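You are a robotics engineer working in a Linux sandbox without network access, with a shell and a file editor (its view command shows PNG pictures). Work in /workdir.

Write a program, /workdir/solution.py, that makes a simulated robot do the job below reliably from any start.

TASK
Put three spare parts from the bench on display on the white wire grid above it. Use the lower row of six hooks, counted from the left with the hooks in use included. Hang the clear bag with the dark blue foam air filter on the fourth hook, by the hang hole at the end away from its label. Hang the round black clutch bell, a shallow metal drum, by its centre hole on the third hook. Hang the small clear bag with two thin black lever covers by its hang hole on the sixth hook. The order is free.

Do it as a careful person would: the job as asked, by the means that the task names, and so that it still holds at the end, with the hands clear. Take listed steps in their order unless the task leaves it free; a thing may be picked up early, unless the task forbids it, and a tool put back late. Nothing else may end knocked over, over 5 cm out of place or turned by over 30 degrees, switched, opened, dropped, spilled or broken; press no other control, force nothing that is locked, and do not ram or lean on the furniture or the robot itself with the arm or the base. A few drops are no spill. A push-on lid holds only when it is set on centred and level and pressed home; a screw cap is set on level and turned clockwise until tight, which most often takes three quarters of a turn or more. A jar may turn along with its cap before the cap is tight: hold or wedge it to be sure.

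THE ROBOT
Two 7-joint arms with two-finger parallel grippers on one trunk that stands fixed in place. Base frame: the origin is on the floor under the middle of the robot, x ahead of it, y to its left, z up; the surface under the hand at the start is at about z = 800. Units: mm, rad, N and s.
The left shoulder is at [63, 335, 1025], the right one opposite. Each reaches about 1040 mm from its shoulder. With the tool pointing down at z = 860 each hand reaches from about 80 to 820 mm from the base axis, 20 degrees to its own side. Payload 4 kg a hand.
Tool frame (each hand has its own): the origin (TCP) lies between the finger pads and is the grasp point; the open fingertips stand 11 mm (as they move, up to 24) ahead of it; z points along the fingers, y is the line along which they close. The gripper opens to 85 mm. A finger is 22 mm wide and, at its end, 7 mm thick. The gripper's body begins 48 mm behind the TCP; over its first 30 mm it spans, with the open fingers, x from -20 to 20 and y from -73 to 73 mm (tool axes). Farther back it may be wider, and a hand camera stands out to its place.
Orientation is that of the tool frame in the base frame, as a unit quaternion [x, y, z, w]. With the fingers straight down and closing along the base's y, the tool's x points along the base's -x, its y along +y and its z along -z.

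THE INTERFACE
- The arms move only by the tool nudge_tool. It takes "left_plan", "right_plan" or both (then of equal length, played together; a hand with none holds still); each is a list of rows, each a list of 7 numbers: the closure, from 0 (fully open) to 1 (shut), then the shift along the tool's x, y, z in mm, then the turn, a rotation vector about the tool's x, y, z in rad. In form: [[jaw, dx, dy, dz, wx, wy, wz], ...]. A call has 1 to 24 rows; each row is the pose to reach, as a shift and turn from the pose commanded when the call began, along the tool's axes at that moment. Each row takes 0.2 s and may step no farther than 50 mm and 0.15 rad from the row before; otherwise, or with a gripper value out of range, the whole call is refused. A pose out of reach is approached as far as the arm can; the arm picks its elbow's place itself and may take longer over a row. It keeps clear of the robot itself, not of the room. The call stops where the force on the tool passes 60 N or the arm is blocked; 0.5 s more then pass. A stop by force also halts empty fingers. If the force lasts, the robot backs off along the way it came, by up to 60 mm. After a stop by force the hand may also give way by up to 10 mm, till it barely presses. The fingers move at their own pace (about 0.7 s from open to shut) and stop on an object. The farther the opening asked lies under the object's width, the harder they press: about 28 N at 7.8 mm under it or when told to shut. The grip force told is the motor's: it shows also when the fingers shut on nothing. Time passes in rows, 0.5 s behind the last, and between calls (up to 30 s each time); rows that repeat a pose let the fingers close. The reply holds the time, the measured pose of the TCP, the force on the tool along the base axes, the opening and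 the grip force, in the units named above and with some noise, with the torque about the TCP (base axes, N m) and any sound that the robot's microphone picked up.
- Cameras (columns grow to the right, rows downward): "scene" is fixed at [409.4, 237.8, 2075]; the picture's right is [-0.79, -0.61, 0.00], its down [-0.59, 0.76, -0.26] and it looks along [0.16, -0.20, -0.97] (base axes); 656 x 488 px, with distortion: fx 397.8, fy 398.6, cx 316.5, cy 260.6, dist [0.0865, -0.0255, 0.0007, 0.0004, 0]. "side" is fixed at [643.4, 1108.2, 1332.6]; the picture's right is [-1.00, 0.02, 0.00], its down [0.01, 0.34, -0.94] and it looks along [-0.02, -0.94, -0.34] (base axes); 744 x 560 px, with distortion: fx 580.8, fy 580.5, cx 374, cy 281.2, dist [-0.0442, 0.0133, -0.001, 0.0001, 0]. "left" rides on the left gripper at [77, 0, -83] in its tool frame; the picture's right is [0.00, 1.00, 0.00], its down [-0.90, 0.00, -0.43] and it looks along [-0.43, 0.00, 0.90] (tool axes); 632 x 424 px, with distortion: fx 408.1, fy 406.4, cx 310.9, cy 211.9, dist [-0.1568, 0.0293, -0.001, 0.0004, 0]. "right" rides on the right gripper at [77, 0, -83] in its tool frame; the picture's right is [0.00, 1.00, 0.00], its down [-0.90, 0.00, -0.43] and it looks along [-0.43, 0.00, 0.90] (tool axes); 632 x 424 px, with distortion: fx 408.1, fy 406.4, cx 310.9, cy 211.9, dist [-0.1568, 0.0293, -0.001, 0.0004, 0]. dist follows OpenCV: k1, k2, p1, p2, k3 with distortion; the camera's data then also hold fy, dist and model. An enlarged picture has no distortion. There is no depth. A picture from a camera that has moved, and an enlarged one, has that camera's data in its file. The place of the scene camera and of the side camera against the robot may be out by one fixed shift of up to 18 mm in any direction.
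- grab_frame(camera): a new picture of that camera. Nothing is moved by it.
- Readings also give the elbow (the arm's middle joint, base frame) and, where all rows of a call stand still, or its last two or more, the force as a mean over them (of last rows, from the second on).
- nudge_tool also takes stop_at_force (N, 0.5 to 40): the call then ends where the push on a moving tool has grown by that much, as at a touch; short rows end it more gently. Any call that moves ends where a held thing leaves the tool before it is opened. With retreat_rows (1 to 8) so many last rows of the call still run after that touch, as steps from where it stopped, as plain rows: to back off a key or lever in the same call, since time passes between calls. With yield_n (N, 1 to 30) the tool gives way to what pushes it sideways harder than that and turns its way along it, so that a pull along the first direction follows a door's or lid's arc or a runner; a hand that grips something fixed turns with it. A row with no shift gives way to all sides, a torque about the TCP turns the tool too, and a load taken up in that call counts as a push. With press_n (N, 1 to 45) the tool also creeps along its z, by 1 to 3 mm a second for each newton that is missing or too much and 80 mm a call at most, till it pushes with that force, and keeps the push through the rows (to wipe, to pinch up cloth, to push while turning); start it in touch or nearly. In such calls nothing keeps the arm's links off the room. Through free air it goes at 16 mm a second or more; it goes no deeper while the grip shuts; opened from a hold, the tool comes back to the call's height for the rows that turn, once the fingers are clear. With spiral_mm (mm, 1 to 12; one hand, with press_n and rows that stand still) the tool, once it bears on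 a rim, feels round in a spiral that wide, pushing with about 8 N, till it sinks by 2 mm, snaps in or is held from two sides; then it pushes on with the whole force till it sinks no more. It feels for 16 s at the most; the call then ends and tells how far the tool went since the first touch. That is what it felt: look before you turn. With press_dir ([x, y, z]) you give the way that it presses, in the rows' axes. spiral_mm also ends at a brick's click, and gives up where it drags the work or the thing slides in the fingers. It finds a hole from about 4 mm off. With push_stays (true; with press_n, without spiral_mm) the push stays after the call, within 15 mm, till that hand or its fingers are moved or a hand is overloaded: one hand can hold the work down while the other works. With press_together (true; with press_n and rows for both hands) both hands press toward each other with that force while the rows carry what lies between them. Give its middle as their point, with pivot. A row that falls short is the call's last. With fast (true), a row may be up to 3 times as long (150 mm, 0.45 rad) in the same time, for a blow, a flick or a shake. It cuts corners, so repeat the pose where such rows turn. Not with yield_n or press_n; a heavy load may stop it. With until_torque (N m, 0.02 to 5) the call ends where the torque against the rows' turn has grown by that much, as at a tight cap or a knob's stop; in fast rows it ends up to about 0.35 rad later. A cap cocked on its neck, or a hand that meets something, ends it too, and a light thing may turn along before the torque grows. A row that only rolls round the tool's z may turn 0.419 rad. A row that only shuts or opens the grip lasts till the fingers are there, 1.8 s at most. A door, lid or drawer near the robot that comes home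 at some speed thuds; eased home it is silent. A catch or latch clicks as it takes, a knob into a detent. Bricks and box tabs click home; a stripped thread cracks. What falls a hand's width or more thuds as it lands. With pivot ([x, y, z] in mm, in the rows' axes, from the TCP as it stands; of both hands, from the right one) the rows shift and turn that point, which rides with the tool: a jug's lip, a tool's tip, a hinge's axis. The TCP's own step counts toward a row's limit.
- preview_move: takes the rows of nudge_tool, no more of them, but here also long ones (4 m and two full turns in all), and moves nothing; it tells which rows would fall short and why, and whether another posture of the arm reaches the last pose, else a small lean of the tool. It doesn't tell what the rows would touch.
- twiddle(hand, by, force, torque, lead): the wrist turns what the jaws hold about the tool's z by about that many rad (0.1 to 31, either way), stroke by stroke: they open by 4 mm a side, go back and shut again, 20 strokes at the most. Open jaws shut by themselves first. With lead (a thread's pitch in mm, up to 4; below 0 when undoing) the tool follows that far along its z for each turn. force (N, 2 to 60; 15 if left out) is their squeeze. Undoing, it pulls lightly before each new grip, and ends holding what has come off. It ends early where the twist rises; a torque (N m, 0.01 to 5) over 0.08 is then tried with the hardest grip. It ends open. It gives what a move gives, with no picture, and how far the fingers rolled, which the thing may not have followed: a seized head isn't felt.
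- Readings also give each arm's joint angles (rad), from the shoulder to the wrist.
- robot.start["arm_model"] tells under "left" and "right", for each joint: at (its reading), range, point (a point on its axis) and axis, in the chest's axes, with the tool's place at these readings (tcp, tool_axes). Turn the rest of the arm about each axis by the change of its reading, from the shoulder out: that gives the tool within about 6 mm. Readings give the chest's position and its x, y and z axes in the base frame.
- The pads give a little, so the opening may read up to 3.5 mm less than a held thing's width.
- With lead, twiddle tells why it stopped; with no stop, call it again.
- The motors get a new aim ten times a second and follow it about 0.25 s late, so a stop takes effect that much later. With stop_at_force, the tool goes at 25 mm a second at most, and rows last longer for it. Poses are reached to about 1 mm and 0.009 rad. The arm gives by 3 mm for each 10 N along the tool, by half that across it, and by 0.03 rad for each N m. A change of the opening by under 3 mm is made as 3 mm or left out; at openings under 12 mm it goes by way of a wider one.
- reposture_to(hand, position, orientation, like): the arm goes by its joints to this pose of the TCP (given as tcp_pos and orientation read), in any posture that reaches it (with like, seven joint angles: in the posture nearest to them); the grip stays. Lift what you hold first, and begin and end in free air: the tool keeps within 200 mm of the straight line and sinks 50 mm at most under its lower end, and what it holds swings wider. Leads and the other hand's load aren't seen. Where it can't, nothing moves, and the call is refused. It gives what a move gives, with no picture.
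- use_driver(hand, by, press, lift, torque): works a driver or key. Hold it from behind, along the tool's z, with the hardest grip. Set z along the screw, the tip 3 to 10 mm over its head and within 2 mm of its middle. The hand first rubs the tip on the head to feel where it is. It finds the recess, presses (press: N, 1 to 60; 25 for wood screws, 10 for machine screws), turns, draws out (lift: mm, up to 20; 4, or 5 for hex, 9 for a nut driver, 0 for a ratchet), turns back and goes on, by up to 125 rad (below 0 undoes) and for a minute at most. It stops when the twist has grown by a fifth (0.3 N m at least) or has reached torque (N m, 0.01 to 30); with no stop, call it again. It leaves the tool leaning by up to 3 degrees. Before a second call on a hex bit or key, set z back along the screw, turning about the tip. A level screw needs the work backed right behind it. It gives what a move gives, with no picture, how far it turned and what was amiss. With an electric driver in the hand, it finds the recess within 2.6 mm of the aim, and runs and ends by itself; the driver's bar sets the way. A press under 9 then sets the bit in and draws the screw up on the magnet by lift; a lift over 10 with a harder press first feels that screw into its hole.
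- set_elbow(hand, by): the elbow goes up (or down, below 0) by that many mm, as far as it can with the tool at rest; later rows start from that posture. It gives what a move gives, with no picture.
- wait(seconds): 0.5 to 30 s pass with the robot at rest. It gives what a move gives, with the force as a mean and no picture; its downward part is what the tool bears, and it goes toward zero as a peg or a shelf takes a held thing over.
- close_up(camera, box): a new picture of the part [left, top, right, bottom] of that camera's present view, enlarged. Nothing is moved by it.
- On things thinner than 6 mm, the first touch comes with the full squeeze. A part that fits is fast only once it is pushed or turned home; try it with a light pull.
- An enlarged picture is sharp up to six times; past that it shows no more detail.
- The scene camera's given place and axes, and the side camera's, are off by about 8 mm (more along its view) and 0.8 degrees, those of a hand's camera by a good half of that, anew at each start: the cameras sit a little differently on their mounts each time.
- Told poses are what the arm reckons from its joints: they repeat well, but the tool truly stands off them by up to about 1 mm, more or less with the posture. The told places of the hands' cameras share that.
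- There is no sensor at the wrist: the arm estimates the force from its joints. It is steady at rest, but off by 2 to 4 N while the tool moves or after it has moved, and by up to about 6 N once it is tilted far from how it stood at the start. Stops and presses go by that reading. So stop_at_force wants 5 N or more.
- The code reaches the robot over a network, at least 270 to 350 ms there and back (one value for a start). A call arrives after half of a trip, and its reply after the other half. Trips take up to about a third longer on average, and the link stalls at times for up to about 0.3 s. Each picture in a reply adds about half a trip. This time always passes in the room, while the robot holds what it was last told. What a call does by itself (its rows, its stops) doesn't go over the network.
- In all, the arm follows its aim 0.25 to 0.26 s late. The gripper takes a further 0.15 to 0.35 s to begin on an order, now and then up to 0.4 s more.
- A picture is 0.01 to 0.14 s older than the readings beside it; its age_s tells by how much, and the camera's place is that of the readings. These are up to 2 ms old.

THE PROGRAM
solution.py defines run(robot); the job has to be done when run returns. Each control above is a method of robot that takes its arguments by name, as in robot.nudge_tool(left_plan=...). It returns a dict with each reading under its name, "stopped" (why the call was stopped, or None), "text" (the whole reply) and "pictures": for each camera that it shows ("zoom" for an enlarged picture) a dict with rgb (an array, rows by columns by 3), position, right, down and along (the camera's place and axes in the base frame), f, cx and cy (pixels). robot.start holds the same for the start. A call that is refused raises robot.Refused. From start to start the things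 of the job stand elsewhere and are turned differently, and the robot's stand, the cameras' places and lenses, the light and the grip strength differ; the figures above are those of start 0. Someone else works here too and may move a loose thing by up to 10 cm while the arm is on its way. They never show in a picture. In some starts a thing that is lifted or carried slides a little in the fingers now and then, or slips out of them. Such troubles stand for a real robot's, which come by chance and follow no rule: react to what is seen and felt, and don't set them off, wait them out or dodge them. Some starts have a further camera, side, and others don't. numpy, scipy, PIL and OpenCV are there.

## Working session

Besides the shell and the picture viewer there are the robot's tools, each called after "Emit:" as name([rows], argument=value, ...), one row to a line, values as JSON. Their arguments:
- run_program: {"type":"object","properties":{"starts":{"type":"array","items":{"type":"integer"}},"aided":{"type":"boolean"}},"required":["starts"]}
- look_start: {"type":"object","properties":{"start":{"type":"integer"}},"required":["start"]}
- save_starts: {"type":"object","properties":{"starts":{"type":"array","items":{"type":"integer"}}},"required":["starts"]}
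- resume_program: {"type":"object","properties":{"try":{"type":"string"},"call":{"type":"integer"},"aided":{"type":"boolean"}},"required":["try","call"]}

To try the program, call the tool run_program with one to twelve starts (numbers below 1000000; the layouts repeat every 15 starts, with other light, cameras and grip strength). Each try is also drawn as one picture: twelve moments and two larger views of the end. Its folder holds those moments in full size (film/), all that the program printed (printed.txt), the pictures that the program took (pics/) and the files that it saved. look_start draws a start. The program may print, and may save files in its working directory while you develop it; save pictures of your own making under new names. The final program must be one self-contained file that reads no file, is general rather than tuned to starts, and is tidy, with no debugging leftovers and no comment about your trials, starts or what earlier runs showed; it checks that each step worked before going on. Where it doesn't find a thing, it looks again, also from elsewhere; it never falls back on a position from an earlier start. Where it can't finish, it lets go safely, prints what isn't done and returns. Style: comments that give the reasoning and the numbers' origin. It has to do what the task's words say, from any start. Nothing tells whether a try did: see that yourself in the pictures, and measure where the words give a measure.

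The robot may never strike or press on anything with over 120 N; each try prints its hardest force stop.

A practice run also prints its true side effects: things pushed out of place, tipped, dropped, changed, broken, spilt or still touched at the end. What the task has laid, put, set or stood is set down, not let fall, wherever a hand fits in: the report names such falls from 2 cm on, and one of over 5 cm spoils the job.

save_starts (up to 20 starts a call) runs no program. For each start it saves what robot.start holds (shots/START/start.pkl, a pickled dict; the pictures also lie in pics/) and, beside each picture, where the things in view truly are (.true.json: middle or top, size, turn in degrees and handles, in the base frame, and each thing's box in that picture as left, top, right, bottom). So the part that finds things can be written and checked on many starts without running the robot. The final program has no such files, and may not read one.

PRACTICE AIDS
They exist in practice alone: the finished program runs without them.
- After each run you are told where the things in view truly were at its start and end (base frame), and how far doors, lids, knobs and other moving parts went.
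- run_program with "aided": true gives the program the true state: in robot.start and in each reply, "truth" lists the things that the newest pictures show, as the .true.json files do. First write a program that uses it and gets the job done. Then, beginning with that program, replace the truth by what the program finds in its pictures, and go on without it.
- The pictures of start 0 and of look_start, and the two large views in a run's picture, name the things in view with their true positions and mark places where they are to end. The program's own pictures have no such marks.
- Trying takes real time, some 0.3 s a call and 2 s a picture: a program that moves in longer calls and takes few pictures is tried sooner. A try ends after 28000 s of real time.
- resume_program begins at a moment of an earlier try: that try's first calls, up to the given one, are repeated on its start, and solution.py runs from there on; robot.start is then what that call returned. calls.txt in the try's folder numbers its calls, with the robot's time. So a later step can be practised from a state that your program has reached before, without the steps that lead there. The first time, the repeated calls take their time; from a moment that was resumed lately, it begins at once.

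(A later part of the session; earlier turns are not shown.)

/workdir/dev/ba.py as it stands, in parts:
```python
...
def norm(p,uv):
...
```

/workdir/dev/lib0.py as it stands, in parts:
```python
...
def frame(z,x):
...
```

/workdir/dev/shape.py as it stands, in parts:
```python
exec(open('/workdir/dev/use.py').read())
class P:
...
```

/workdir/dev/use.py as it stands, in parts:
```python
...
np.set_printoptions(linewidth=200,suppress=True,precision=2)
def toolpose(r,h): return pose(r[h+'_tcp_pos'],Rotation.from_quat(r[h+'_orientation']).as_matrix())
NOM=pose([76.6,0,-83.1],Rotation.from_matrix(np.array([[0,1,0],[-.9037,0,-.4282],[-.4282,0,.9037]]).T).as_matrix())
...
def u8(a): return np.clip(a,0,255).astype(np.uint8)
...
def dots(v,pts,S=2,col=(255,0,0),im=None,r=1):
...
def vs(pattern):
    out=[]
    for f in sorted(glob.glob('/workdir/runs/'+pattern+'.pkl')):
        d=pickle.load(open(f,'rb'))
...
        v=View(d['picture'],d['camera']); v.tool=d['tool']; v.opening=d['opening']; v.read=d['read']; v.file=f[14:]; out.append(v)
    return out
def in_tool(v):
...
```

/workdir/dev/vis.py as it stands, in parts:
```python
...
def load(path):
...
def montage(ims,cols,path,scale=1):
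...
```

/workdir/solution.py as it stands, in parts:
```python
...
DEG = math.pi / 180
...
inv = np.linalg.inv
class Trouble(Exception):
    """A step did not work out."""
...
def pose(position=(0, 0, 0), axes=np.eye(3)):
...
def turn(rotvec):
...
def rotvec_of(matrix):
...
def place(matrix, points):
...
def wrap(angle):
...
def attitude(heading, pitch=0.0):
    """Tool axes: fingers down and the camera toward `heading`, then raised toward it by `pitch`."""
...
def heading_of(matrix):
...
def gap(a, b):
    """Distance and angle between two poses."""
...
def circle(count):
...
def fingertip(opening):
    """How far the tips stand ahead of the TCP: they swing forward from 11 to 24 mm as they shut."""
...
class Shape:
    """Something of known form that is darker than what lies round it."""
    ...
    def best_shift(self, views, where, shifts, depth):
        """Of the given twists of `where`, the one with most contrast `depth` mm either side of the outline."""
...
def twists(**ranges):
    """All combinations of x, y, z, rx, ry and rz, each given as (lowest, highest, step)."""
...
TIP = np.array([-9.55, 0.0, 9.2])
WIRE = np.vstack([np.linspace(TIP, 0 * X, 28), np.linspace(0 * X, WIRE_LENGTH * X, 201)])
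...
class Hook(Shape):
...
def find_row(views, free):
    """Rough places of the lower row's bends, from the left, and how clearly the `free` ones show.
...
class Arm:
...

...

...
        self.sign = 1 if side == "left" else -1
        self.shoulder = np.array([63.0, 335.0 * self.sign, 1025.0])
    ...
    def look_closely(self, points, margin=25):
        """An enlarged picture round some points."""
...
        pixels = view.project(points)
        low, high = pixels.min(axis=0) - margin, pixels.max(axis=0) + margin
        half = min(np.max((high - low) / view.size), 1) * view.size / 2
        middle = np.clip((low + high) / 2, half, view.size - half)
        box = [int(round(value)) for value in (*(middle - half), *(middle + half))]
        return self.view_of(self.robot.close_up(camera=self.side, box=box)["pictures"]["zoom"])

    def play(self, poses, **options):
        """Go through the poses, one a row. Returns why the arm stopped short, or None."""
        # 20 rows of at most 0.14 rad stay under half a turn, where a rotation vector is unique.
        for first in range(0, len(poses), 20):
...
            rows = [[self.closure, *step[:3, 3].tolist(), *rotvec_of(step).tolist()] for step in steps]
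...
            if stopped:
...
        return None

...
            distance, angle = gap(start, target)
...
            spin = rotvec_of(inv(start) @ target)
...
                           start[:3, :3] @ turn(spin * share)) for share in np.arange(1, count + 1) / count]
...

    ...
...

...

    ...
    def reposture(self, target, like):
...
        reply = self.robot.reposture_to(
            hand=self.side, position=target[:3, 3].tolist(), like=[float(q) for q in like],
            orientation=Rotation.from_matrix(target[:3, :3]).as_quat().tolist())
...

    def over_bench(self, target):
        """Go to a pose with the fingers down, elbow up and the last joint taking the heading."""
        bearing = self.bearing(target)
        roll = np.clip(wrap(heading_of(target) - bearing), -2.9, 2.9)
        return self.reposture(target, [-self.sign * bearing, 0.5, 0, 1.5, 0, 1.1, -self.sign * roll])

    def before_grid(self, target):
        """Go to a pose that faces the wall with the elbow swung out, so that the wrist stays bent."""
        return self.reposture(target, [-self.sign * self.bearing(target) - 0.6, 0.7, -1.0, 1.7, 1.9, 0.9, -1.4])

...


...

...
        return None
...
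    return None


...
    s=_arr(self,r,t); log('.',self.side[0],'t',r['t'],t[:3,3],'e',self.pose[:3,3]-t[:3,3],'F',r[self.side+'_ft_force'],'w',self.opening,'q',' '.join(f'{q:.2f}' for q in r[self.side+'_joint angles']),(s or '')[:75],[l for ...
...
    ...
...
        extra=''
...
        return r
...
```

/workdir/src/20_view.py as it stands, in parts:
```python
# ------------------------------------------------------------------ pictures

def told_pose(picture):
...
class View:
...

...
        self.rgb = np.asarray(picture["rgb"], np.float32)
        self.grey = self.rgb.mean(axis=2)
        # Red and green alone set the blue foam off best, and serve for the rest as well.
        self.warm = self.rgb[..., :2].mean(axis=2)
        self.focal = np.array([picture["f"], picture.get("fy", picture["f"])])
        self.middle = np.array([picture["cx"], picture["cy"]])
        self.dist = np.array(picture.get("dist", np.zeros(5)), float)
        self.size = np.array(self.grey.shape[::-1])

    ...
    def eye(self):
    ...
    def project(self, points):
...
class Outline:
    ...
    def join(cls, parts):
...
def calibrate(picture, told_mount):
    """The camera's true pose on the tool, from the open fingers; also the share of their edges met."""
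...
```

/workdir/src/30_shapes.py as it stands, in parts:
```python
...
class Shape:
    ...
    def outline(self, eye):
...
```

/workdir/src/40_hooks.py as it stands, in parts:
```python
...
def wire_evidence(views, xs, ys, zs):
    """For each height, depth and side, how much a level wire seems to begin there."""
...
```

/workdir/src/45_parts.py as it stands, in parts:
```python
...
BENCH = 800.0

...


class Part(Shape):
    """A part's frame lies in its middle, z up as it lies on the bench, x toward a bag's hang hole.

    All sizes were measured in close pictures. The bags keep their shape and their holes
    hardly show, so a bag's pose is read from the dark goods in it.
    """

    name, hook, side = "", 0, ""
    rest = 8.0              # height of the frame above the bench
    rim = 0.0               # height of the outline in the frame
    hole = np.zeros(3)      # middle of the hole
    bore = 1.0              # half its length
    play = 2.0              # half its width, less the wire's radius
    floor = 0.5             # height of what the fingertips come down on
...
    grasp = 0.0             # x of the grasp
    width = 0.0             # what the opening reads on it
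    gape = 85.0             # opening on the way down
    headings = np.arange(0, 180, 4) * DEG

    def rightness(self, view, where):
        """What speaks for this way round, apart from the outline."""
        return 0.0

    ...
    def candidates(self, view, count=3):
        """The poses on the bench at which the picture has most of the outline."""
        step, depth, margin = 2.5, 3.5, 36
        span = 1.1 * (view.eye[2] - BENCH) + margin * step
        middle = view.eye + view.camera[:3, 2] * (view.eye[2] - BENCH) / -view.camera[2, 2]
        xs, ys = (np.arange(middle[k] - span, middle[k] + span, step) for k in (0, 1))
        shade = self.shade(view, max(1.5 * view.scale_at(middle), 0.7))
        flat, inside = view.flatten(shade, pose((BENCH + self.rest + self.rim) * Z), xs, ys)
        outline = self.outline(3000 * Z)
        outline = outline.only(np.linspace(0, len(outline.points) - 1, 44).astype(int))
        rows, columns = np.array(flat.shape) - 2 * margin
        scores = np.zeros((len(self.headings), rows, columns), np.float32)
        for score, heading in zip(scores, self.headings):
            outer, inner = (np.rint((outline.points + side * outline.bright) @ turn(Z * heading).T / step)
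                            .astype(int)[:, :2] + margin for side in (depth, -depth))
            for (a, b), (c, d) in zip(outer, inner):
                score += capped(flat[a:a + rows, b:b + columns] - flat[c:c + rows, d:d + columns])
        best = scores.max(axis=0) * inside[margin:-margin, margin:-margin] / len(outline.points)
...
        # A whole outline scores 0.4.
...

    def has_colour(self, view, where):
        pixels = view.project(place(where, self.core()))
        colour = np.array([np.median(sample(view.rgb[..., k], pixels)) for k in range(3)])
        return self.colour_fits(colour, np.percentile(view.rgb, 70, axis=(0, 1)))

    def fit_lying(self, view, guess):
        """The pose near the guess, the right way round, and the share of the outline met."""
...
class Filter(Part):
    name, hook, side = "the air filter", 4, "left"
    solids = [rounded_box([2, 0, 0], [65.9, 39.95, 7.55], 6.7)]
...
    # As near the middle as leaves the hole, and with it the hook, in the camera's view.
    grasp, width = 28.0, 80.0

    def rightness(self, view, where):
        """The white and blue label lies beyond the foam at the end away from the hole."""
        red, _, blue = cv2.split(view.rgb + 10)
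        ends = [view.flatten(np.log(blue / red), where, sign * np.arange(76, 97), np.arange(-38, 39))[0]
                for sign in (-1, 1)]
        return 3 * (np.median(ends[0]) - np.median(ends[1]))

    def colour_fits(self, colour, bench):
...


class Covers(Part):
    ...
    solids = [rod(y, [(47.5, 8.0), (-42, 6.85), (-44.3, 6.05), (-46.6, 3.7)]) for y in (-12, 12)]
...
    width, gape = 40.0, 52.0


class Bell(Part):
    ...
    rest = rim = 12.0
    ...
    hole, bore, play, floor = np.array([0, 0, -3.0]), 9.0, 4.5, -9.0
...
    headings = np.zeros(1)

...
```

```bash
cd /workdir && ls src && wc -l src/* && python3 - <<'E'
s=open('src/45_parts.py').read()
a=s.index("        # A whole outline scores 0.4."); b=s.index("    def has_colour")
s=s[:a]+'''        best, found = cv2.GaussianBlur(best, (0, 0), 0.7), []
        # A whole outline scores 0.4.
        while len(found) < count and best.max() > 0.2:
            i, j = np.unravel_index(best.argmax(), best.shape)
            found.append(pose([xs[i + margin], ys[j + margin], BENCH + self.rest],
                              turn(Z * self.headings[scores[:, i, j].argmax()])))
            cv2.circle(best, (int(j), int(i)), 8, 0, -1)
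        return found

'''+s[b:]
open('src/45_parts.py','w').write(s)
E
cat > src/50_arm.py <<'E'
# ------------------------------------------------------------------ the arms

class Arm:
    """One arm with its gripper and camera."""

    # From shoulder to wrist the stretched arm is 734 mm; the wrist lies 310 mm behind the TCP.
    REACH, HAND = 715.0, 310.0

    def __init__(self, robot, side):
        self.robot, self.side = robot, side
        self.sign = 1 if side == "left" else -1
        self.shoulder = np.array([63.0, 335.0 * self.sign, 1025.0])
        self.closure = 0.0
        self.note(robot.start)
        # Rows count from the commanded pose. Counting from the measured one would double the error.
        self.aim = self.pose
        self.first_picture = robot.start["pictures"][side]
        self.mount = self.told_mount = inv(self.pose) @ told_pose(self.first_picture)

    def note(self, reply):
        axes = Rotation.from_quat(reply[self.side + "_orientation"]).as_matrix()
        self.pose = pose(reply[self.side + "_tcp_pos"], axes)
        self.opening = reply[self.side + "_width"]

    def arrive(self, reply, target):
        self.note(reply)
        distance, angle = gap(self.pose, target)
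        self.aim = self.pose if reply["stopped"] or distance > 4 or angle > 0.04 else target
        return reply["stopped"]

    def view_of(self, picture):
        tool = told_pose(picture) @ inv(self.told_mount)
        return View(picture, tool @ self.mount, tool, self.opening)

    def look(self):
        return self.view_of(self.robot.grab_frame(camera=self.side)["pictures"][self.side])

    def look_closely(self, points, margin=25):
        """An enlarged picture round some points."""
        view = View(self.first_picture, self.pose @ self.mount)
        pixels = view.project(points)
        low, high = pixels.min(axis=0) - margin, pixels.max(axis=0) + margin
        half = min(np.max((high - low) / view.size), 1) * view.size / 2
        middle = np.clip((low + high) / 2, half, view.size - half)
        box = [int(round(value)) for value in (*(middle - half), *(middle + half))]
        return self.view_of(self.robot.close_up(camera=self.side, box=box)["pictures"]["zoom"])

    def play(self, poses, **options):
        """Go through the poses, one a row. Returns why the arm stopped short, or None."""
        # 20 rows of at most 0.14 rad stay under half a turn, where a rotation vector is unique.
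        for first in range(0, len(poses), 20):
            batch = poses[first:first + 20]
            steps = [inv(self.aim) @ target for target in batch]
            rows = [[self.closure, *step[:3, 3].tolist(), *rotvec_of(step).tolist()] for step in steps]
            stopped = self.arrive(self.robot.nudge_tool(**{self.side + "_plan": rows}, **options), batch[-1])
            if stopped:
                return stopped
            if gap(self.aim, batch[-1])[0] > 4:
                return "the pose is out of reach"
        return None

    def move(self, *targets, step=35.0, **options):
        """Go straight to each target in turn, by at most `step` mm a row."""
        poses = [self.aim]
        for target in targets:
            start = poses[-1]
            distance, angle = gap(start, target)
            count = max(1, math.ceil(distance / step), math.ceil(angle / min(0.12, step / 100)))
            spin = rotvec_of(inv(start) @ target)
            poses += [pose(start[:3, 3] + (target[:3, 3] - start[:3, 3]) * share,
                           start[:3, :3] @ turn(spin * share)) for share in np.arange(1, count + 1) / count]
        return self.play(poses[1:], **options)

    def grip(self, opening):
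        self.closure = float(np.clip(1 - opening / 85, 0, 1))
        self.play([self.aim] * 2)

    def wrist(self, target):
        """The wrist's place from the shoulder."""
        return place(target, -self.HAND * Z) - self.shoulder

    def within_reach(self, target):
        """The pose, drawn level toward the shoulder if the arm would fall short of it."""
        wrist = self.wrist(target)
        share = math.sqrt(max(self.REACH ** 2 - wrist[2] ** 2, 0)) / np.linalg.norm(wrist[:2])
        return pose(min(share - 1, 0) * wrist * [1, 1, 0]) @ target

    def bearing(self, target):
        x, y, _ = self.wrist(target)
        return math.atan2(y, x)

    def reposture(self, target, like):
        """Long ways go by the joints: along rows the posture drifts, even into joint limits."""
        reply = self.robot.reposture_to(
            hand=self.side, position=target[:3, 3].tolist(), like=[float(q) for q in like],
            orientation=Rotation.from_matrix(target[:3, :3]).as_quat().tolist())
        return self.arrive(reply, target)

    def over_bench(self, target):
        """Go to a pose with the fingers down, elbow up and the last joint taking the heading."""
        bearing = self.bearing(target)
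        roll = np.clip(wrap(heading_of(target) - bearing), -2.9, 2.9)
        return self.reposture(target, [-self.sign * bearing, 0.5, 0, 1.5, 0, 1.1, -self.sign * roll])

    def before_grid(self, target):
        """Go to a pose that faces the wall with the elbow swung out, so that the wrist stays bent."""
        return self.reposture(target, [-self.sign * self.bearing(target) - 0.6, 0.7, -1.0, 1.7, 1.9, 0.9, -1.4])

    def park(self):
        """Out to the arm's own side, clear of the other arm and of the work."""
        return self.over_bench(pose([380, 480 * self.sign, 1100], attitude(0)))


E
python3 - <<'E'
s=open('/workdir/src/20_view.py').read()
s=s.replace('''    """A picture with its lens and the pose of its camera."""

    def __init__(self, picture, camera):
        self.picture, self.camera = picture, camera
''','''    """A picture with its lens, the pose of its camera and that of the fingers in it."""

    def __init__(self, picture, camera, tool=np.eye(4), opening=85.0):
        self.picture, self.camera, self.tool, self.opening = picture, camera, tool, opening
''')
open('/workdir/src/20_view.py','w').write(s)
E
cat > src/60_job.py <<'E'
# ------------------------------------------------------------------ finding the hooks

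# The hand meets a hook raised by 65 degrees: a hole then leans about as much against the
# stub (19 degrees) as against the level wire (25). It ends nearly level, the part upright.
MEET, UPRIGHT = 65 * DEG, 87 * DEG
HOOK = Hook()


def facing_tip(bend, tip_in_tool):
    """The pose of the raised hand that has the hook's tip at the given place in the tool's frame."""
    axes = attitude(0, MEET)
    return pose(bend + TIP - axes @ np.array(tip_in_tool, float), axes)


def stand_off(bend):
    """Where the hand waits before a hook; even the long bag swings clear of everything there."""
    return facing_tip(bend, [60, 0, 170])


def survey_row(arms, free):
    """Rough places of the six hooks, from pictures taken along the wall."""
    views = []
    # Steps unlike the hooks' pitch, and two heights, keep different hooks from lining up.
    for places in ([(520, 1190), (410, 1240), (300, 1190), (190, 1240), (80, 1190)],
                   [(570, 1260), (465, 1170), (355, 1260), (245, 1170), (135, 1260)]):
        for arm, shift in ((arms["left"], 0), (arms["right"], -440)):
            for y, z in places:
                arm.before_grid(pose([700, y + shift, z], attitude(0, 78 * DEG)))
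                views.append(arm.look())
            arm.park()
        bends, clearness = find_row(views, free)
        # A free hook scores 0.008 to 0.018; wall, grid and shadows alone stay under 0.003.
        if clearness > 0.004:
            return bends
    raise Trouble("the row of hooks was not found")


def measure_hook(arm, rough):
    """The bend of a hook, measured in the posture in which the part will meet it.

    The arm's own error of up to 2 mm changes with the posture; this way it cancels.
    """
    for sideways in (1.0, 0.7):
        arm.before_grid(stand_off(rough))
        views = []
        for tip in ([45, 80 * sideways, 110], [45, -80 * sideways, 110]):
            arm.move(facing_tip(rough, tip))
            views.append(arm.look_closely(rough + [TIP - 35 * X, 70 * X], margin=40))
        where = HOOK.best_shift(views, pose(rough), twists(x=(-36, 36, 2), y=(-6, 6, 1), z=(-6, 6, 1)), 1.2)
        bend, views = where[:3, 3], []
        for tip in ([50, 55 * sideways, 50], [15, 0, 60], [50, -55 * sideways, 50], [58, 0, 40]):
            arm.move(facing_tip(bend, tip))
            views.append(arm.look_closely(bend + [TIP, 0 * X, 35 * X]))
        where = HOOK.best_shift(views, where, twists(x=(-4, 4, 0.5), y=(-3, 3, 0.5), z=(-3, 3, 0.5)), 0.6)
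        where, share = HOOK.fit(views, where, [2, 2, 2, 0.003, 0.003, 0.005], (8, 6, 5))
        arm.move(stand_off(bend))
        if share > 0.65:
            return where[:3, 3]
    raise Trouble("its hook was not seen clearly")


# ------------------------------------------------------------------ picking a part up

def grasp_pose(part, where, height):
    """The hand straight over the grasp, with the camera toward the hole and the TCP at `height`."""
    x, y, _ = place(where, part.grasp * X)
    heading = heading_of(where) if len(part.headings) > 1 else 0.0
    return pose([x, y, height], attitude(heading))


def spot(arm, part):
    """The part's pose if it lies in the camera's present view, else None."""
    view = arm.look()
    results = [part.fit_lying(view, guess) for guess in part.candidates(view)]
    results = [(where, share) for where, share in results if share > 0.55 and part.has_colour(view, where)]
    for where, _ in sorted(results, key=lambda result: -result[1])[:2]:
        close = arm.look_closely(place(where, part.extent))
        where, share = part.fit_lying(close, where)
        if share > 0.6:
            return where
    return None


def search(arm, part, hint):
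    """Look for the part where it was last, then all over the arm's side of the bench."""
    spots = [(480, 250), (650, 250), (480, 0), (480, 480), (650, 0), (330, 250), (650, 480), (330, -100)]
    spots = [(x, y * arm.sign) for x, y in spots]
    for x, y in ([] if hint is None else [hint[:2]]) + spots:
        # Raised by 15 degrees, the camera has the spot in the clear part of its view.
        arm.over_bench(arm.within_reach(pose([x - 30, y, 1130], attitude(0, 15 * DEG))))
        where = spot(arm, part)
        if where is not None:
            return where
    raise Trouble("it was not found on the bench")


def still_there(arm, part, where):
    """The refined pose if the part still lies as it did, else None."""
    view = arm.look()
    where = part.best_shift([view], where, twists(x=(-4, 4, 1), y=(-4, 4, 1)), 1.5)
    where, share = part.fit([view], where, [2, 2, 2, 0.02, 0.02, 0.03], (6, 4, 3))
    return where if share > 0.6 else None


def hover_over(arm, part, where):
    """Bring the hand over the part till two looks agree, since it may be moved meanwhile."""
    for _ in range(5):
        arm.over_bench(arm.within_reach(grasp_pose(part, where, BENCH + 190)))
        before, where = where, spot(arm, part)
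        if where is None:
            return None
        distance, angle = gap(grasp_pose(part, before, 0), grasp_pose(part, where, 0))
        if distance < 25 and angle < 0.5:
            return where
    return None


def pick(arm, part, where):
    """Grasp the part and lift it. Returns its pose in the hand, or None where that failed."""
    where = hover_over(arm, part, where)
    if where is None:
        return None
    arm.closure = 1 - part.gape / 85
    # The fingertips stop 25 mm over the top of the part for a last look.
    arm.move(grasp_pose(part, where, where[2, 3] + part.rest + 25 + fingertip(part.gape)))
    where = still_there(arm, part, where)
    if where is None:
        return None
    # The grip is only as deep as the bag's seam lets it be, so the depth is felt, not reckoned.
    touch = where[2, 3] + part.floor + fingertip(part.gape)
    arm.move(grasp_pose(part, where, touch + 22), step=15)
    arm.move(grasp_pose(part, where, touch - 6), step=8, stop_at_force=6)
    if abs(arm.pose[2, 3] - touch) > 5 or still_there(arm, part, where) is None:
        return None
    # The tips swing forward as they shut.
    arm.move(pose(Z * (fingertip(part.width) - fingertip(part.gape) + part.spare)) @ arm.aim)
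    arm.grip(0)
    held = inv(arm.pose) @ where
    if abs(arm.opening - part.width) > 3.5:
        return None
    if arm.move(arm.within_reach(pose(Z * 75) @ arm.aim), step=20) or abs(arm.opening - part.width) > 3.5:
        return None
    return held


# ------------------------------------------------------------------ hanging a part up

def see_in_hand(arm, part, held, wide=False):
    """The part's present pose in the hand, or None. It may slide between the pads and pivot on them."""
    if abs(arm.opening - part.width) > 5:
        return None
    view = arm.look()
    for reach in (24,) if wide else (8, 24):
        # The twists are about the line between the pads, which is what the part pivots on.
        where = view.tool @ held
        for pivot in sorted(np.arange(-reach, reach + 1, 8) * DEG, key=abs):
            pass
        shifts = twists(x=(-reach, reach / 3, 2), z=(-reach / 2, reach / 3, 2),
                        ry=(-reach * DEG * 2 / 3, reach * DEG * 2 / 3, 4 * DEG))
        where = part.best_shift([view], where, shifts, 1.5)
        where, share = part.fit([view], where, [3, 1, 3, 0.02, 0.08, 0.03], (10, 6, 4, 3))
        if share > 0.6:
            return inv(view.tool) @ where
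    return None


def threaded(part, bend, depth):
    """The part's pose with its hole `depth` mm past the bend, the wire amid its bore."""
    axes = turn(-Y * np.interp(depth, [0, 22], [MEET, UPRIGHT]))
    up, _, out = (WIRE @ axes).T
    within = up[np.abs(out + depth) <= part.bore]
    height = (within.min() + within.max()) / 2 if len(within) else up[0]
    return pose(bend + axes @ ([height, 0, -depth] - part.hole), axes)


def hand_for(target, part, held):
    """The hand that brings the hole to its place in `target`. Of the part's turn only the pitch is undone."""
    pivot = math.atan2(held[2, 0], held[0, 0])
    axes = target[:3, :3] @ attitude(0) @ turn(Y * pivot)
    return pose(place(target, part.hole) - axes @ place(held, part.hole), axes)


def wire_in_hole(part, where, bend):
    """How far the wire passes beside the hole's middle, and how far its tip has come through."""
    wire = place(inv(where), bend + WIRE) - part.hole
    return np.linalg.norm(wire, axis=1).min(), wire[0, 2] + part.bore


def thread(arm, part, bend, held):
    """Lead the hole over the hook's tip. Returns the pose in the hand, and whether the wire is in."""
    start = -np.linalg.norm(TIP) - part.bore

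    def at(depth):
        return hand_for(threaded(part, bend, depth), part, held)

    arm.move(at(start - 30), at(start - 10), step=25)
    # Any slide on the way here shows now; the arm is re-aimed till the part has stayed put.
    for _ in range(3):
        before, held = held, see_in_hand(arm, part, held)
        if held is None:
            return None, False
        if np.linalg.norm(place(before, part.hole) - place(held, part.hole)) < 2.5:
            break
        arm.move(at(start - 10), step=10)
    arm.move(*[at(depth) for depth in np.arange(start - 7, 0.1, 1.5)], step=4, stop_at_force=8)
    held = see_in_hand(arm, part, held)
    if held is None:
        return None, False
    beside, through = wire_in_hole(part, arm.pose @ held, bend)
    return held, beside < part.play + 1.5 and through > 6


def hang(arm, part, bend, held):
    """Carry the part to its hook and leave it there. Returns whether it was let go on the wire."""
    for _ in range(4):
        arm.before_grid(stand_off(bend))
        held = see_in_hand(arm, part, held, wide=True)
        if held is None:
            return False
        held, on_wire = thread(arm, part, bend, held)
        if on_wire:
            break
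        arm.move(arm.aim @ pose(-40 * Z), step=8)
        if held is None:
            return False
    else:
        return False
    way = [hand_for(threaded(part, bend, depth), part, held) for depth in np.arange(2, 35, 2.0)]
    # The part is set down on the wire before the fingers open.
    arm.move(*way, pose(-part.play * Z) @ way[-1], step=5, stop_at_force=12)
    arm.grip(min(part.gape + 10, 85))
    arm.move(arm.aim @ pose(-30 * Z), step=8)
    return True


def hangs(arm, part, bend):
    """Whether the part is seen to hang on the wire by its hole."""
    for tip in ([50, 0, 130], [20, 0, 190]):
        arm.move(facing_tip(bend, tip))
        arm.grip(85)
        view = arm.look()
        axes = turn(-Y * 90 * DEG)
        on_wire = pose(bend + 34 * X - part.play * Z, axes)
        where = on_wire @ pose(-part.hole)
        shifts = twists(x=(-4, 4, 2), y=(-8, 8, 2), z=(-30, 30, 5), rz=(-4 * DEG, 4 * DEG, 2 * DEG))
        where = part.best_shift([view], where, shifts, 2.5)
        where, share = part.fit([view], where, [3, 3, 10, 0.1, 0.1, 0.05])
        if share > 0.55 and wire_in_hole(part, where, bend)[0] < part.play + 5:
            return True
    return False


def display(arm, part, rough):
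    """Get one part from the bench onto its hook."""
    bend, hint = measure_hook(arm, rough), None
    for _ in range(8):
        where = search(arm, part, hint)
        hint = where[:3, 3]
        held = pick(arm, part, where)
        if held is None:
            arm.grip(part.gape)
            arm.move(arm.within_reach(pose(Z * (BENCH + 190 - arm.aim[2, 3])) @ arm.aim))
            arm.grip(85)
            continue
        if hang(arm, part, bend, held) and hangs(arm, part, bend):
            return
        arm.grip(85)
    raise Trouble("it kept getting away")


def run(robot):
    arms = {side: Arm(robot, side) for side in ("left", "right")}
    parts = [Filter(), Bell(), Covers()]
    for arm in arms.values():
        arm.mount, _ = calibrate(arm.first_picture, arm.told_mount)
    arms["right"].park()
    row = survey_row(arms, [part.hook for part in parts])
    for part in parts:
        arm = arms[part.side]
        try:
            display(arm, part, row[part.hook - 1])
            print(f"{part.name} hangs on hook {part.hook}")
        except Trouble as trouble:
            print(f"not done: {part.name}: {trouble}")
        arm.park()
E
python3 - <<'E'
s=open('/workdir/src/60_job.py').read()
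s=s.replace('''        # The twists are about the line between the pads, which is what the part pivots on.
        where = view.tool @ held
        for pivot in sorted(np.arange(-reach, reach + 1, 8) * DEG, key=abs):
            pass
''','''        where = view.tool @ held
''')
open('/workdir/src/60_job.py','w').write(s)
s=open('/workdir/src/45_parts.py').read()
s=s.replace('''    grasp = 0.0 ''','''    spare = -0.5            # what the tips keep from it once they are shut
    extent = np.zeros(3)    # corners of all that is looked at
    grasp = 0.0 ''')
s=s.replace('''    rest, hole = 8.4, np.array([98.5, 0, 0])
''','''    rest, hole, extent = 8.4, np.array([98.5, 0, 0]), corners(100, 45)
''')
s=s.replace('''    hole = np.array([60.6, 0, 0])
''','''    hole, extent = np.array([60.6, 0, 0]), corners(55, 25)
''')
s=s.replace('''    width, gape = 21.3, 42.0
''','''    width, gape, spare, extent = 21.3, 42.0, 1.0, corners(45, 45)
''')
s=s.replace('''class Part(Shape):''','''def corners(half_length, half_width):
    return np.array([[x, y, 0] for x in (-half_length, half_length) for y in (-half_width, half_width)])


class Part(Shape):''')
open('/workdir/src/45_parts.py','w').write(s)
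E
cat > dev/dbg.py <<'E'

# ---- development only
import pickle, builtins, time, functools, traceback
_n=[0]; _log=open('log.txt','w'); _last={}; _stack=[]
np.set_printoptions(linewidth=250,suppress=True,precision=1)
def log(*a): print(' '*len(_stack)+' '.join(str(x) for x in a),file=_log,flush=True)
def P(m): return f"{m[:3,3]}{rotvec_of(m)/DEG}"
def show(x):
    if isinstance(x,np.ndarray) and x.shape==(4,4): return P(x)
    if isinstance(x,(tuple,list)): return '('+', '.join(show(y) for y in x)+')'
    if isinstance(x,(float,np.floating)): return f'{x:.3g}'
    return str(x)
def truth(part):
    k={'Filter':'air','Covers':'lever','Bell':'clutch'}[type(part).__name__]
    t=[x for x in _last.get('truth') or [] if x['name'].startswith(k)]
    return t[0] if t else None
_note=Arm.note
def note(self,r): _note(self,r); _last.update(r)
Arm.note=note
_vo=Arm.view_of
def view_of(self,p):
    v=_vo(self,p); _n[0]+=1; name=f"v{_n[0]:03d}_{_stack[0] if _stack else ''}_{_stack[-1] if _stack else ''}"
    q={k:x for k,x in p.items() if k!='rgb'}; q['png']=cv2.imencode('.jpg',np.asarray(p['rgb'])[...,::-1],[1,97,cv2.IMWRITE_JPEG_SAMPLING_FACTOR,cv2.IMWRITE_JPEG_SAMPLING_FACTOR_444])[1]
    pickle.dump(dict(picture=q,camera=v.camera,tool=v.tool,opening=v.opening,read={k:x for k,x in _last.items() if k not in('pictures','text')}),open(name+'.pkl','wb'))
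    log('pic',name); return v
Arm.view_of=view_of
_arr=Arm.arrive
def arrive(self,r,t):
    s=_arr(self,r,t); log('.',self.side[0],'t',r['t'],t[:3,3],'e',self.pose[:3,3]-t[:3,3],'F',r[self.side+'_ft_force'],'w',self.opening,'q',' '.join(f'{q:.2f}' for q in r[self.side+'_joint angles']),(s or '')[:75],[l for l in r['text'].split('\n') if 'sound' in l or 'hear' in l] or ''); return s
Arm.arrive=arrive
def traced(name):
    f=globals()[name]
    def g(*a,**k):
        part=[x for x in a if isinstance(x,Part)]
        _stack.append(type(part[0]).__name__ if part and not _stack else name); t0=time.process_time()
        try: r=f(*a,**k)
        except Exception as e:
            log('EXC',name,repr(e)); raise
        finally: _stack.pop()
        extra=''
        if part and truth(part[0]):
            t=truth(part[0]); extra=f"TRUE {t['centre']} yaw {t['yaw']+90} tilt {t.get('tilt')}"
            if name=='see_in_hand': extra=f"TRUE in hand {place(inv(a[0].pose),t['centre'])} tilt {t.get('tilt')}"
        if name=='see_in_hand' and r is not None: extra=f"hole {place(r,part[0].hole)} turn {rotvec_of(pose(axes=attitude(0))@r)/DEG} "+extra; log('=',name,r[:3,3],extra)
        else: log('=',name,show(r),extra,f'cpu {time.process_time()-t0:.1f}')
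        return r
    globals()[name]=g
for _f in 'calibrate find_row survey_row measure_hook spot search still_there hover_over pick see_in_hand wire_in_hole thread hang hangs display'.split(): traced(_f)
_fit=Shape.fit
def fit(self,views,guess,*a,**k):
    r=_fit(self,views,guess,*a,**k); log('fit',type(self).__name__,P(r[0]),f'share {r[1]:.2f}','moved',P(inv(guess)@r[0])); return r
Shape.fit=fit
E
cat > dev/mk.sh <<'E'
cd /workdir && cat src/*.py dev/dbg.py > solution.py && python3 -c "import ast;ast.parse(open('solution.py').read())"
E
sh dev/mk.sh; python3 -m pyflakes solution.py 2>&1 | head
python3 - <<'E'
s=open('/workdir/dev/use.py').read()
s=s.replace("d=pickle.load(open(f,'rb')); v=View(","d=pickle.load(open(f,'rb'))\n        if 'png' in d['picture']: d['picture']['rgb']=cv2.imdecode(d['picture']['png'],1)[...,::-1]\n        v=View(")
open('/workdir/dev/use.py','w').write(s)
E
df -h /workdir | tail -1; du -sh runs
```

```text
10_head.py
20_view.py
30_shapes.py
40_hooks.py
45_parts.py
50_arm.py
   73 src/10_head.py
  152 src/20_view.py
  150 src/30_shapes.py
   67 src/40_hooks.py
  121 src/45_parts.py
  101 src/50_arm.py
  664 total
python3.13: No module named pyflakes
/dev/vda        252G  1.9G   80G   3% /
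372M	runs
```

Emit:
run_program(starts=[6], aided=true)

```text
start 6: the program ran to its end; ended at 234 s after 125 calls; force stops 0; side effects: none; picture: runs/009_start6/film.png
truly, at the start (base frame, mm): air filter pack middle [623.0, 260.0, 808.0], turned -90.0 degrees; fourth lower bench hook top [1030.0, 25.0, 1130.0], turned -90.0 degrees; clutch bell middle [486.0, 42.0, 812.0], turned -166.0 degrees; third lower bench hook top [1030.0, 175.0, 1130.0], turned -90.0 degrees; lever cover pack middle [421.0, -134.0, 808.0], turned 86.0 degrees; sixth lower bench hook top [1030.0, -275.0, 1130.0], turned -90.0 degrees
truly, at the end (base frame, mm): air filter pack middle [623.0, 260.0, 808.0], turned -90.0 degrees; fourth lower bench hook top [1030.0, 25.0, 1130.0], turned -90.0 degrees; clutch bell middle [1019.0, 475.0, 1123.0], turned 91.0 degrees; third lower bench hook top [1030.0, 175.0, 1130.0], turned -90.0 degrees; lever cover pack middle [421.0, -134.0, 808.0], turned 86.0 degrees; sixth lower bench hook top [1030.0, -275.0, 1130.0], turned -90.0 degrees; bearing pack middle [626.0, 559.0, 806.0], turned -93.0 degrees; front brake pad pack middle [634.0, 406.0, 805.0], turned -87.0 degrees; indicator bulb middle [700.0, -527.0, 832.0], turned 180.0 degrees; indicator bulb middle [700.0, -562.0, 832.0], turned 180.0 degrees; blackened bulb middle [700.0, -597.0, 832.0], turned 180.0 degrees; bulb rack middle [700.0, -580.0, 812.0], turned 180.0 degrees; stock slip pad middle [602.0, 730.0, 804.0], turned -87.0 degrees; sundries drawer middle [493.0, -382.0, 679.0], slid to 0.0 (shut 0.0, open 330.0); brakes drawer middle [493.0, 581.0, 679.0], slid to 0.0 (shut 0.0, open 330.0)
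truly, parts that move: sundries drawer slides from 0 (shut) to 330 (open) mm: 0 at the start, 0 to 0 on the way, 0 at the end; brakes drawer slides from 0 (shut) to 330 (open) mm: 0 at the start, 0 to 0 on the way, 0 at the end; degreaser spray bottle trigger turns from 0 (shut) to 20 (open) degrees: -0 at the start, -0 to -0 on the way, -0 at the end; tester power switch turns from -12 (shut) to 12 (open) degrees: -12 at the start, -12 to -12 on the way, -12 at the end; parts scale tare button slides from 0 (shut) to 2 (open) mm: -0 at the start, -0 to -0 on the way, -0 at the end; plugs drawer slides from 0 (shut) to 330 (open) mm: 0 at the start, 0 to 0 on the way, 0 at the end
not done: the air filter: its hook was not seen clearly
the clutch bell hangs on hook 3
not done: the lever covers: its hook was not seen clearly
```

```bash
cd /workdir && grep -v "pic v\|^ *\. " runs/009_start6/log.txt | cut -c1-260 | head -70; cat > /tmp/a.py <<'E'
exec(open('/workdir/dev/use.py').read())
V=vs('009_start6/v*survey_row')
xs,ys,zs=np.arange(820,1100,8.),np.arange(-600,800,1.5),np.arange(1000,1280,2.)
E=wire_evidence(V,xs,ys,zs)
M=(maximum_filter(E,(11,15,15))==E)&(E>0.002); I=np.argwhere(M); I=I[np.argsort(-E[M])][:10]
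for k,i,j in I: print('   ',xs[i],ys[j],zs[k],round(E[k,i,j]*1000,1))
montage([u8(v.rgb) for v in V[:9]],3,'/workdir/pics/wall.png',.7)
print(V[0].picture.keys())
E
python3 /tmp/a.py
```

```text
= calibrate ([ 71.5   2.  -80.9][-19.8 -19.8  88.6], 0.982)  cpu 0.4
= calibrate ([ 70.6  -2.9 -82.7][-20.1 -20.   88.5], 0.994)  cpu 0.2
 = find_row (([ 988.  774. 1128.], [ 988.  624. 1128.], [ 988.  474. 1128.], [ 988.  324. 1128.], [ 988.  174. 1128.], [ 988.   24. 1128.]), 0.0122)  cpu 4.0
= survey_row ([ 988.  774. 1128.], [ 988.  624. 1128.], [ 988.  474. 1128.], [ 988.  324. 1128.], [ 988.  174. 1128.], [ 988.   24. 1128.])  cpu 4.3
  fit Hook [ 971.7  320.2 1127.4][ 0.  -0.1  1. ] share 0.40 moved [-1.3  0.2  0.4][ 0.  -0.1  1. ]
  fit Hook [1016.4  324.2 1127.6][ 0.  -0.2  0. ] share 0.53 moved [-0.6  0.2 -0.4][ 0.  -0.2  0. ]
  EXC measure_hook Trouble('its hook was not seen clearly')
 EXC display Trouble('its hook was not seen clearly')
  fit Hook [ 980.3  474.  1127.5][-0.1 -0.  -0.3] share 0.76 moved [ 0.8  0.  -0.5][-0.1 -0.  -0.3]
 = measure_hook [ 980.3  474.  1127.5]  cpu 0.7
   fit Bell [485.2  39.5 807.8][-0.5 -0.4 -3. ] share 1.00 moved [ 0.5 -0.6 -4.2][-0.5 -0.4 -0. ]
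   fit Bell [599.5 261.6 804.3][0.7 0.1 4.2] share 0.42 moved [ 1.7 -1.5 -7.7][0.7 0.1 4.2]
   fit Bell [485.1  42.5 813.8][-0.3  0.  -6. ] share 1.00 moved [1.1 3.  6.1][ 0.2  0.4 -0. ]
  = spot [485.1  42.5 813.8][-0.3  0.  -6. ] TRUE [486.0, 42.0, 812.0] yaw -76.0 tilt 0 cpu 0.2
 = search [485.1  42.5 813.8][-0.3  0.  -6. ] TRUE [486.0, 42.0, 812.0] yaw -76.0 tilt 0 cpu 0.2
    fit Bell [485.   42.  811.3][-0.1  0.5 -3. ] share 1.00 moved [ 1.6  0.8 -0.7][-0.1  0.5  0. ]
    fit Bell [485.5  41.7 813.4][-0.1 -0.1 -6. ] share 1.00 moved [1.8 1.4 2.2][ 0.  -0.6 -0. ]
   = spot [485.5  41.7 813.4][-0.1 -0.1 -6. ] TRUE [486.0, 42.0, 812.0] yaw -76.0 tilt 0 cpu 0.1
  = hover_over [485.5  41.7 813.4][-0.1 -0.1 -6. ] TRUE [486.0, 42.0, 812.0] yaw -76.0 tilt 0 cpu 0.2
   fit Bell [485.7  42.  812.3][-0.3  0.3 -6. ] share 0.91 moved [-0.8  0.3 -1.1][-0.2  0.4 -0. ]
  = still_there [485.7  42.  812.3][-0.3  0.3 -6. ] TRUE [486.0, 42.0, 812.0] yaw -76.0 tilt 0 cpu 0.0
   fit Bell [485.8  42.  812.4][-0.2  0.3 -6. ] share 0.91 moved [1.1 0.  0.2][ 0.1 -0.1 -0. ]
  = still_there [485.8  42.  812.4][-0.2  0.3 -6. ] TRUE [486.0, 42.0, 812.0] yaw -76.0 tilt 0 cpu 0.0
 = pick [-0.5  0.1 14.9][179.5   9.2   0.2] TRUE [486.0, 43.0, 887.0] yaw -76.0 tilt 0 cpu 0.3
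   fit Bell [ 803.4  474.6 1147.8][  3.8 -59.4  -4.8] share 0.69 moved [2.8 0.1 7.4][0.8 1.4 0. ]
  = see_in_hand [-1.1 -0.  13.7] hole [-1.4 -0.1 16.7] turn [ 0.8  5.5 -5.9] TRUE in hand [-0.4 -0.8 15.2] tilt 65
    fit Bell [ 945.6  473.3 1148.2][  5.3 -61.7  -3.7] share 0.85 moved [ 2.9 -0.2  9.5][ 0.9 -3.5  0.1]
   = see_in_hand [-0.7  0.3  8.6] hole [-1.1  0.2 11.6] turn [ 1.8  8.6 -5.9] TRUE in hand [-0.2  0.1 15.3] tilt 71
    fit Bell [ 948.2  474.2 1146.7][  5.8 -62.7  -3.4] share 0.77 moved [2.9 0.1 5.8][ 0.6 -4.4  0. ]
   = see_in_hand [-0.9  0.2  7.2] hole [-1.5 -0.  10.1] turn [ 2.5 10.8 -5.9] TRUE in hand [ 0.  -0.4 15.4] tilt 74
    fit Bell [ 978.4  473.9 1129. ][  5.8 -60.8  -3. ] share 0.73 moved [0.8 0.3 2.4][-0.   1.6  0. ]
   = see_in_hand [-2.3 -0.4  8.6] hole [-3.  -0.6 11.5] turn [ 2.7 15.1 -5.8] TRUE in hand [ 0.5 -0.6 15.5] tilt 76
   = wire_in_hole (0.146, 22.5) TRUE [986.0, 474.0, 1130.0] yaw -43.0 tilt 76 cpu 0.0
  = thread ([-2.3 -0.4  8.6][-175.5   -9.   -23.2], True) TRUE [986.0, 474.0, 1130.0] yaw -43.0 tilt 76 cpu 0.2
 = hang True TRUE [1019.0, 475.0, 1123.0] yaw 181.0 tilt 90 cpu 0.3
  fit Bell [1017.1  474.3 1123.6][  1.3 -89.5  -1.9] share 1.00 moved [4.5 0.5 9.2][-0.4  0.5 -0. ]
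  = wire_in_hole (3.99, 58.5) TRUE [1019.0, 475.0, 1123.0] yaw 181.0 tilt 90 cpu 0.0
 = hangs True TRUE [1019.0, 475.0, 1123.0] yaw 181.0 tilt 90 cpu 0.1
= display None TRUE [1019.0, 475.0, 1123.0] yaw 181.0 tilt 90 cpu 1.7
  fit Hook [ 982.    25.5 1128.7][-0.1 -0.1 -0.4] share 0.58 moved [ 0.5  0.  -0.3][-0.1 -0.1 -0.4]
  fit Hook [ 980.7   25.8 1129.4][-0.2 -0.  -0.3] share 0.62 moved [-0.8  0.3  0.4][-0.2 -0.  -0.3]
  EXC measure_hook Trouble('its hook was not seen clearly')
 EXC display Trouble('its hook was not seen clearly')
    972.0 474.0 1126.0 15.6
    988.0 324.0 1128.0 12.2
    972.0 174.0 1128.0 11.6
    972.0 25.5 1128.0 11.6
    828.0 403.5 1188.0 9.4
    820.0 268.5 1208.0 8.7
    972.0 -274.5 1130.0 7.7
    820.0 289.5 1174.0 7.4
    828.0 412.5 1142.0 7.4
    820.0 412.5 1160.0 7.3
dict_keys(['position', 'right', 'down', 'along', 'f', 'cx', 'cy', 'fy', 'dist', 'model', 'age_s', 'png', 'rgb'])
```

View /workdir/pics/wall.png

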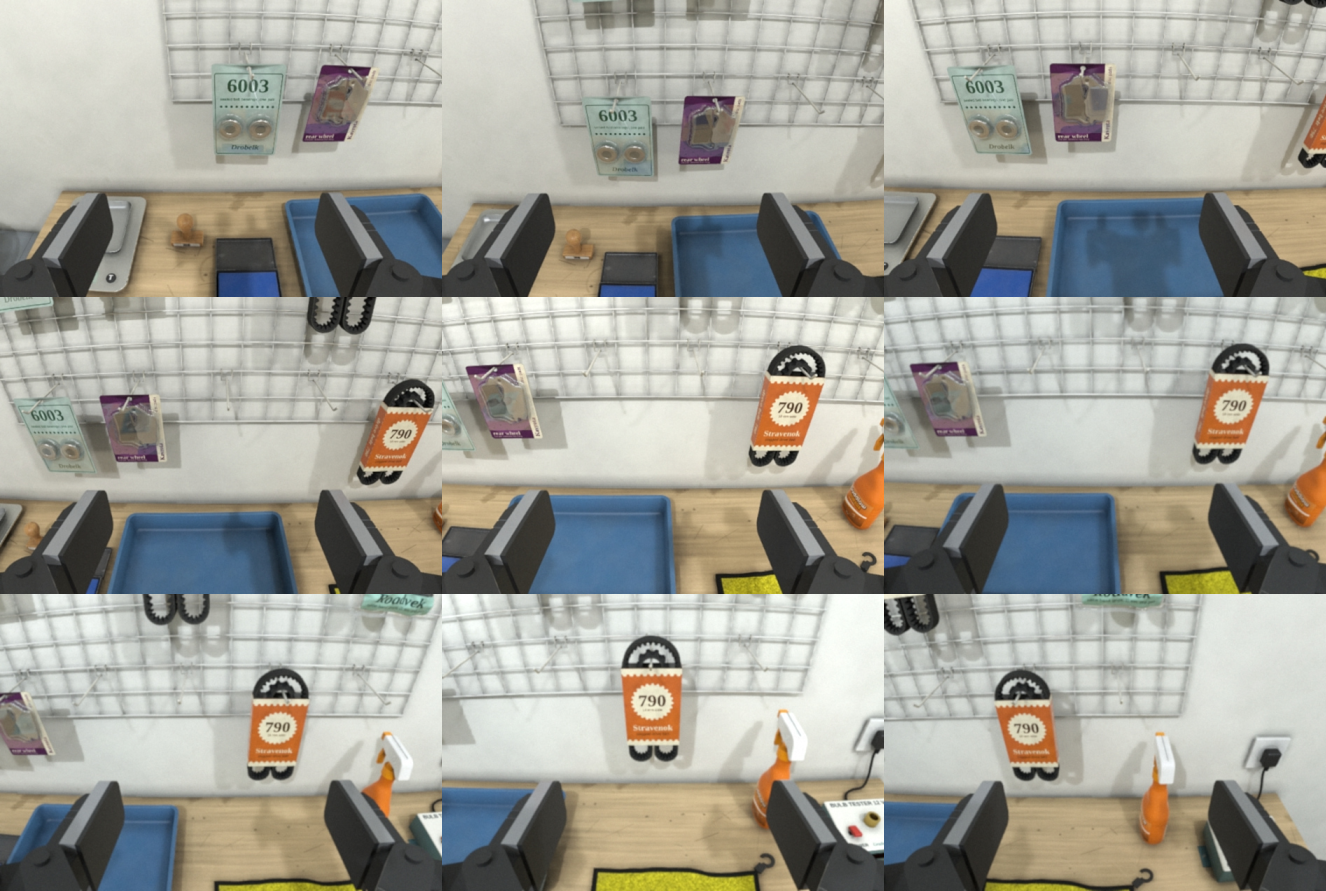

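```bash
cd /workdir && cat > /tmp/a.py <<'E'
exec(open('/workdir/dev/use.py').read())
V=vs('009_start6/v*Bell_see_in_hand')+vs('009_start6/v*Bell_hangs')+vs('007_start0/v034*')
B=Bell(); ims=[]
for v in V:
    w=in_tool(v); W=pose([0,0,15.4],attitude(0))
    im=u8(255*(v.rgb/255)**.6)
    ims.append(dots(w,w.project(place(W,B.outline(0).points)),1,im=np.ascontiguousarray(im),r=0))
montage(ims,2,'/workdir/pics/b.png',1.1)
E
python3 /tmp/a.py; grep -A40 "= pick" runs/009_start6/log.txt | grep "^ *\. " | cut -c1-200 | head -12
```

```text
  . l t 159.8 [ 791.3  474.  1154.2] e [0.1 0.2 0.6] F [1.5, -1.5, -6.1] w 21.2 q -0.95 0.73 -1.18 1.48 1.44 0.35 -0.84  
   . l t 162.6 [ 937.6  473.9 1152. ] e [0.  0.1 0.3] F [-0.1, -0.6, -5.5] w 21.2 q -0.64 1.02 -1.16 0.98 1.48 0.41 -0.62  
   . l t 164.4 [ 942.1  474.2 1149.4] e [ 0.1 -0.6 -0.1] F [0.1, -1.1, -5.8] w 21.2 q -0.63 1.01 -1.07 1.02 1.60 0.30 -0.80  
   . l t 169.8 [ 969.6  474.  1134.1] e [ 0.  -0.3  0.6] F [1.5, -0.8, -5.1] w 21.2 q -0.57 1.05 -0.97 0.95 1.68 0.22 -0.91  
   . l t 170.8 [ 970.9  474.  1133.4] e [-0.1 -0.6 -0.1] F [1.0, -0.9, -5.8] w 21.2 q -0.56 1.06 -0.97 0.94 1.68 0.22 -0.90  
  . l t 176.5 [1002.5  473.4 1123.6] e [-0.  -0.5 -0.1] F [0.2, 0.9, -5.7] w 21.2 q -0.44 1.83 -2.42 0.93 3.04 0.28 -0.62  
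  . l t 178.3 [1002.5  473.4 1123.6] e [-0.1 -0.1  0.7] F [1.0, 0.6, -3.5] w 52.0 q -0.45 1.83 -2.42 0.93 3.04 0.28 -0.62  
  . l t 179.9 [ 973.2  473.4 1117.2] e [-0.4  0.2 -0.1] F [1.9, -0.6, -3.6] w 52.0 q -0.50 1.89 -2.42 1.09 3.04 0.37 -0.62  
  . l t 182.1 [ 831.8  474.  1146.3] e [-0.5 -0.3  0.3] F [2.3, -0.2, -2.5] w 52.0 q -0.72 1.48 -2.27 1.37 2.24 1.29 -0.51  
  . l t 183.9 [ 831.8  474.  1146.3] e [-0.3 -0.3 -0. ] F [2.0, 0.2, -2.7] w 84.8 q -0.72 1.48 -2.27 1.36 2.24 1.29 -0.51  
. l t 191.9 [ 380.  480. 1100.] e [-0.3  0.1  0.5] F [-0.4, -0.9, -0.2] w 84.8 q -0.79 0.12 -0.39 1.57 0.04 1.46 0.40  
  . r t 198.1 [ 799.    24.  1154.7] e [-0.2  0.5 -0.2] F [-2.4, 0.0, 2.6] w 85.2 q 0.38 0.78 -0.62 1.05 1.55 0.93 -1.41  
```

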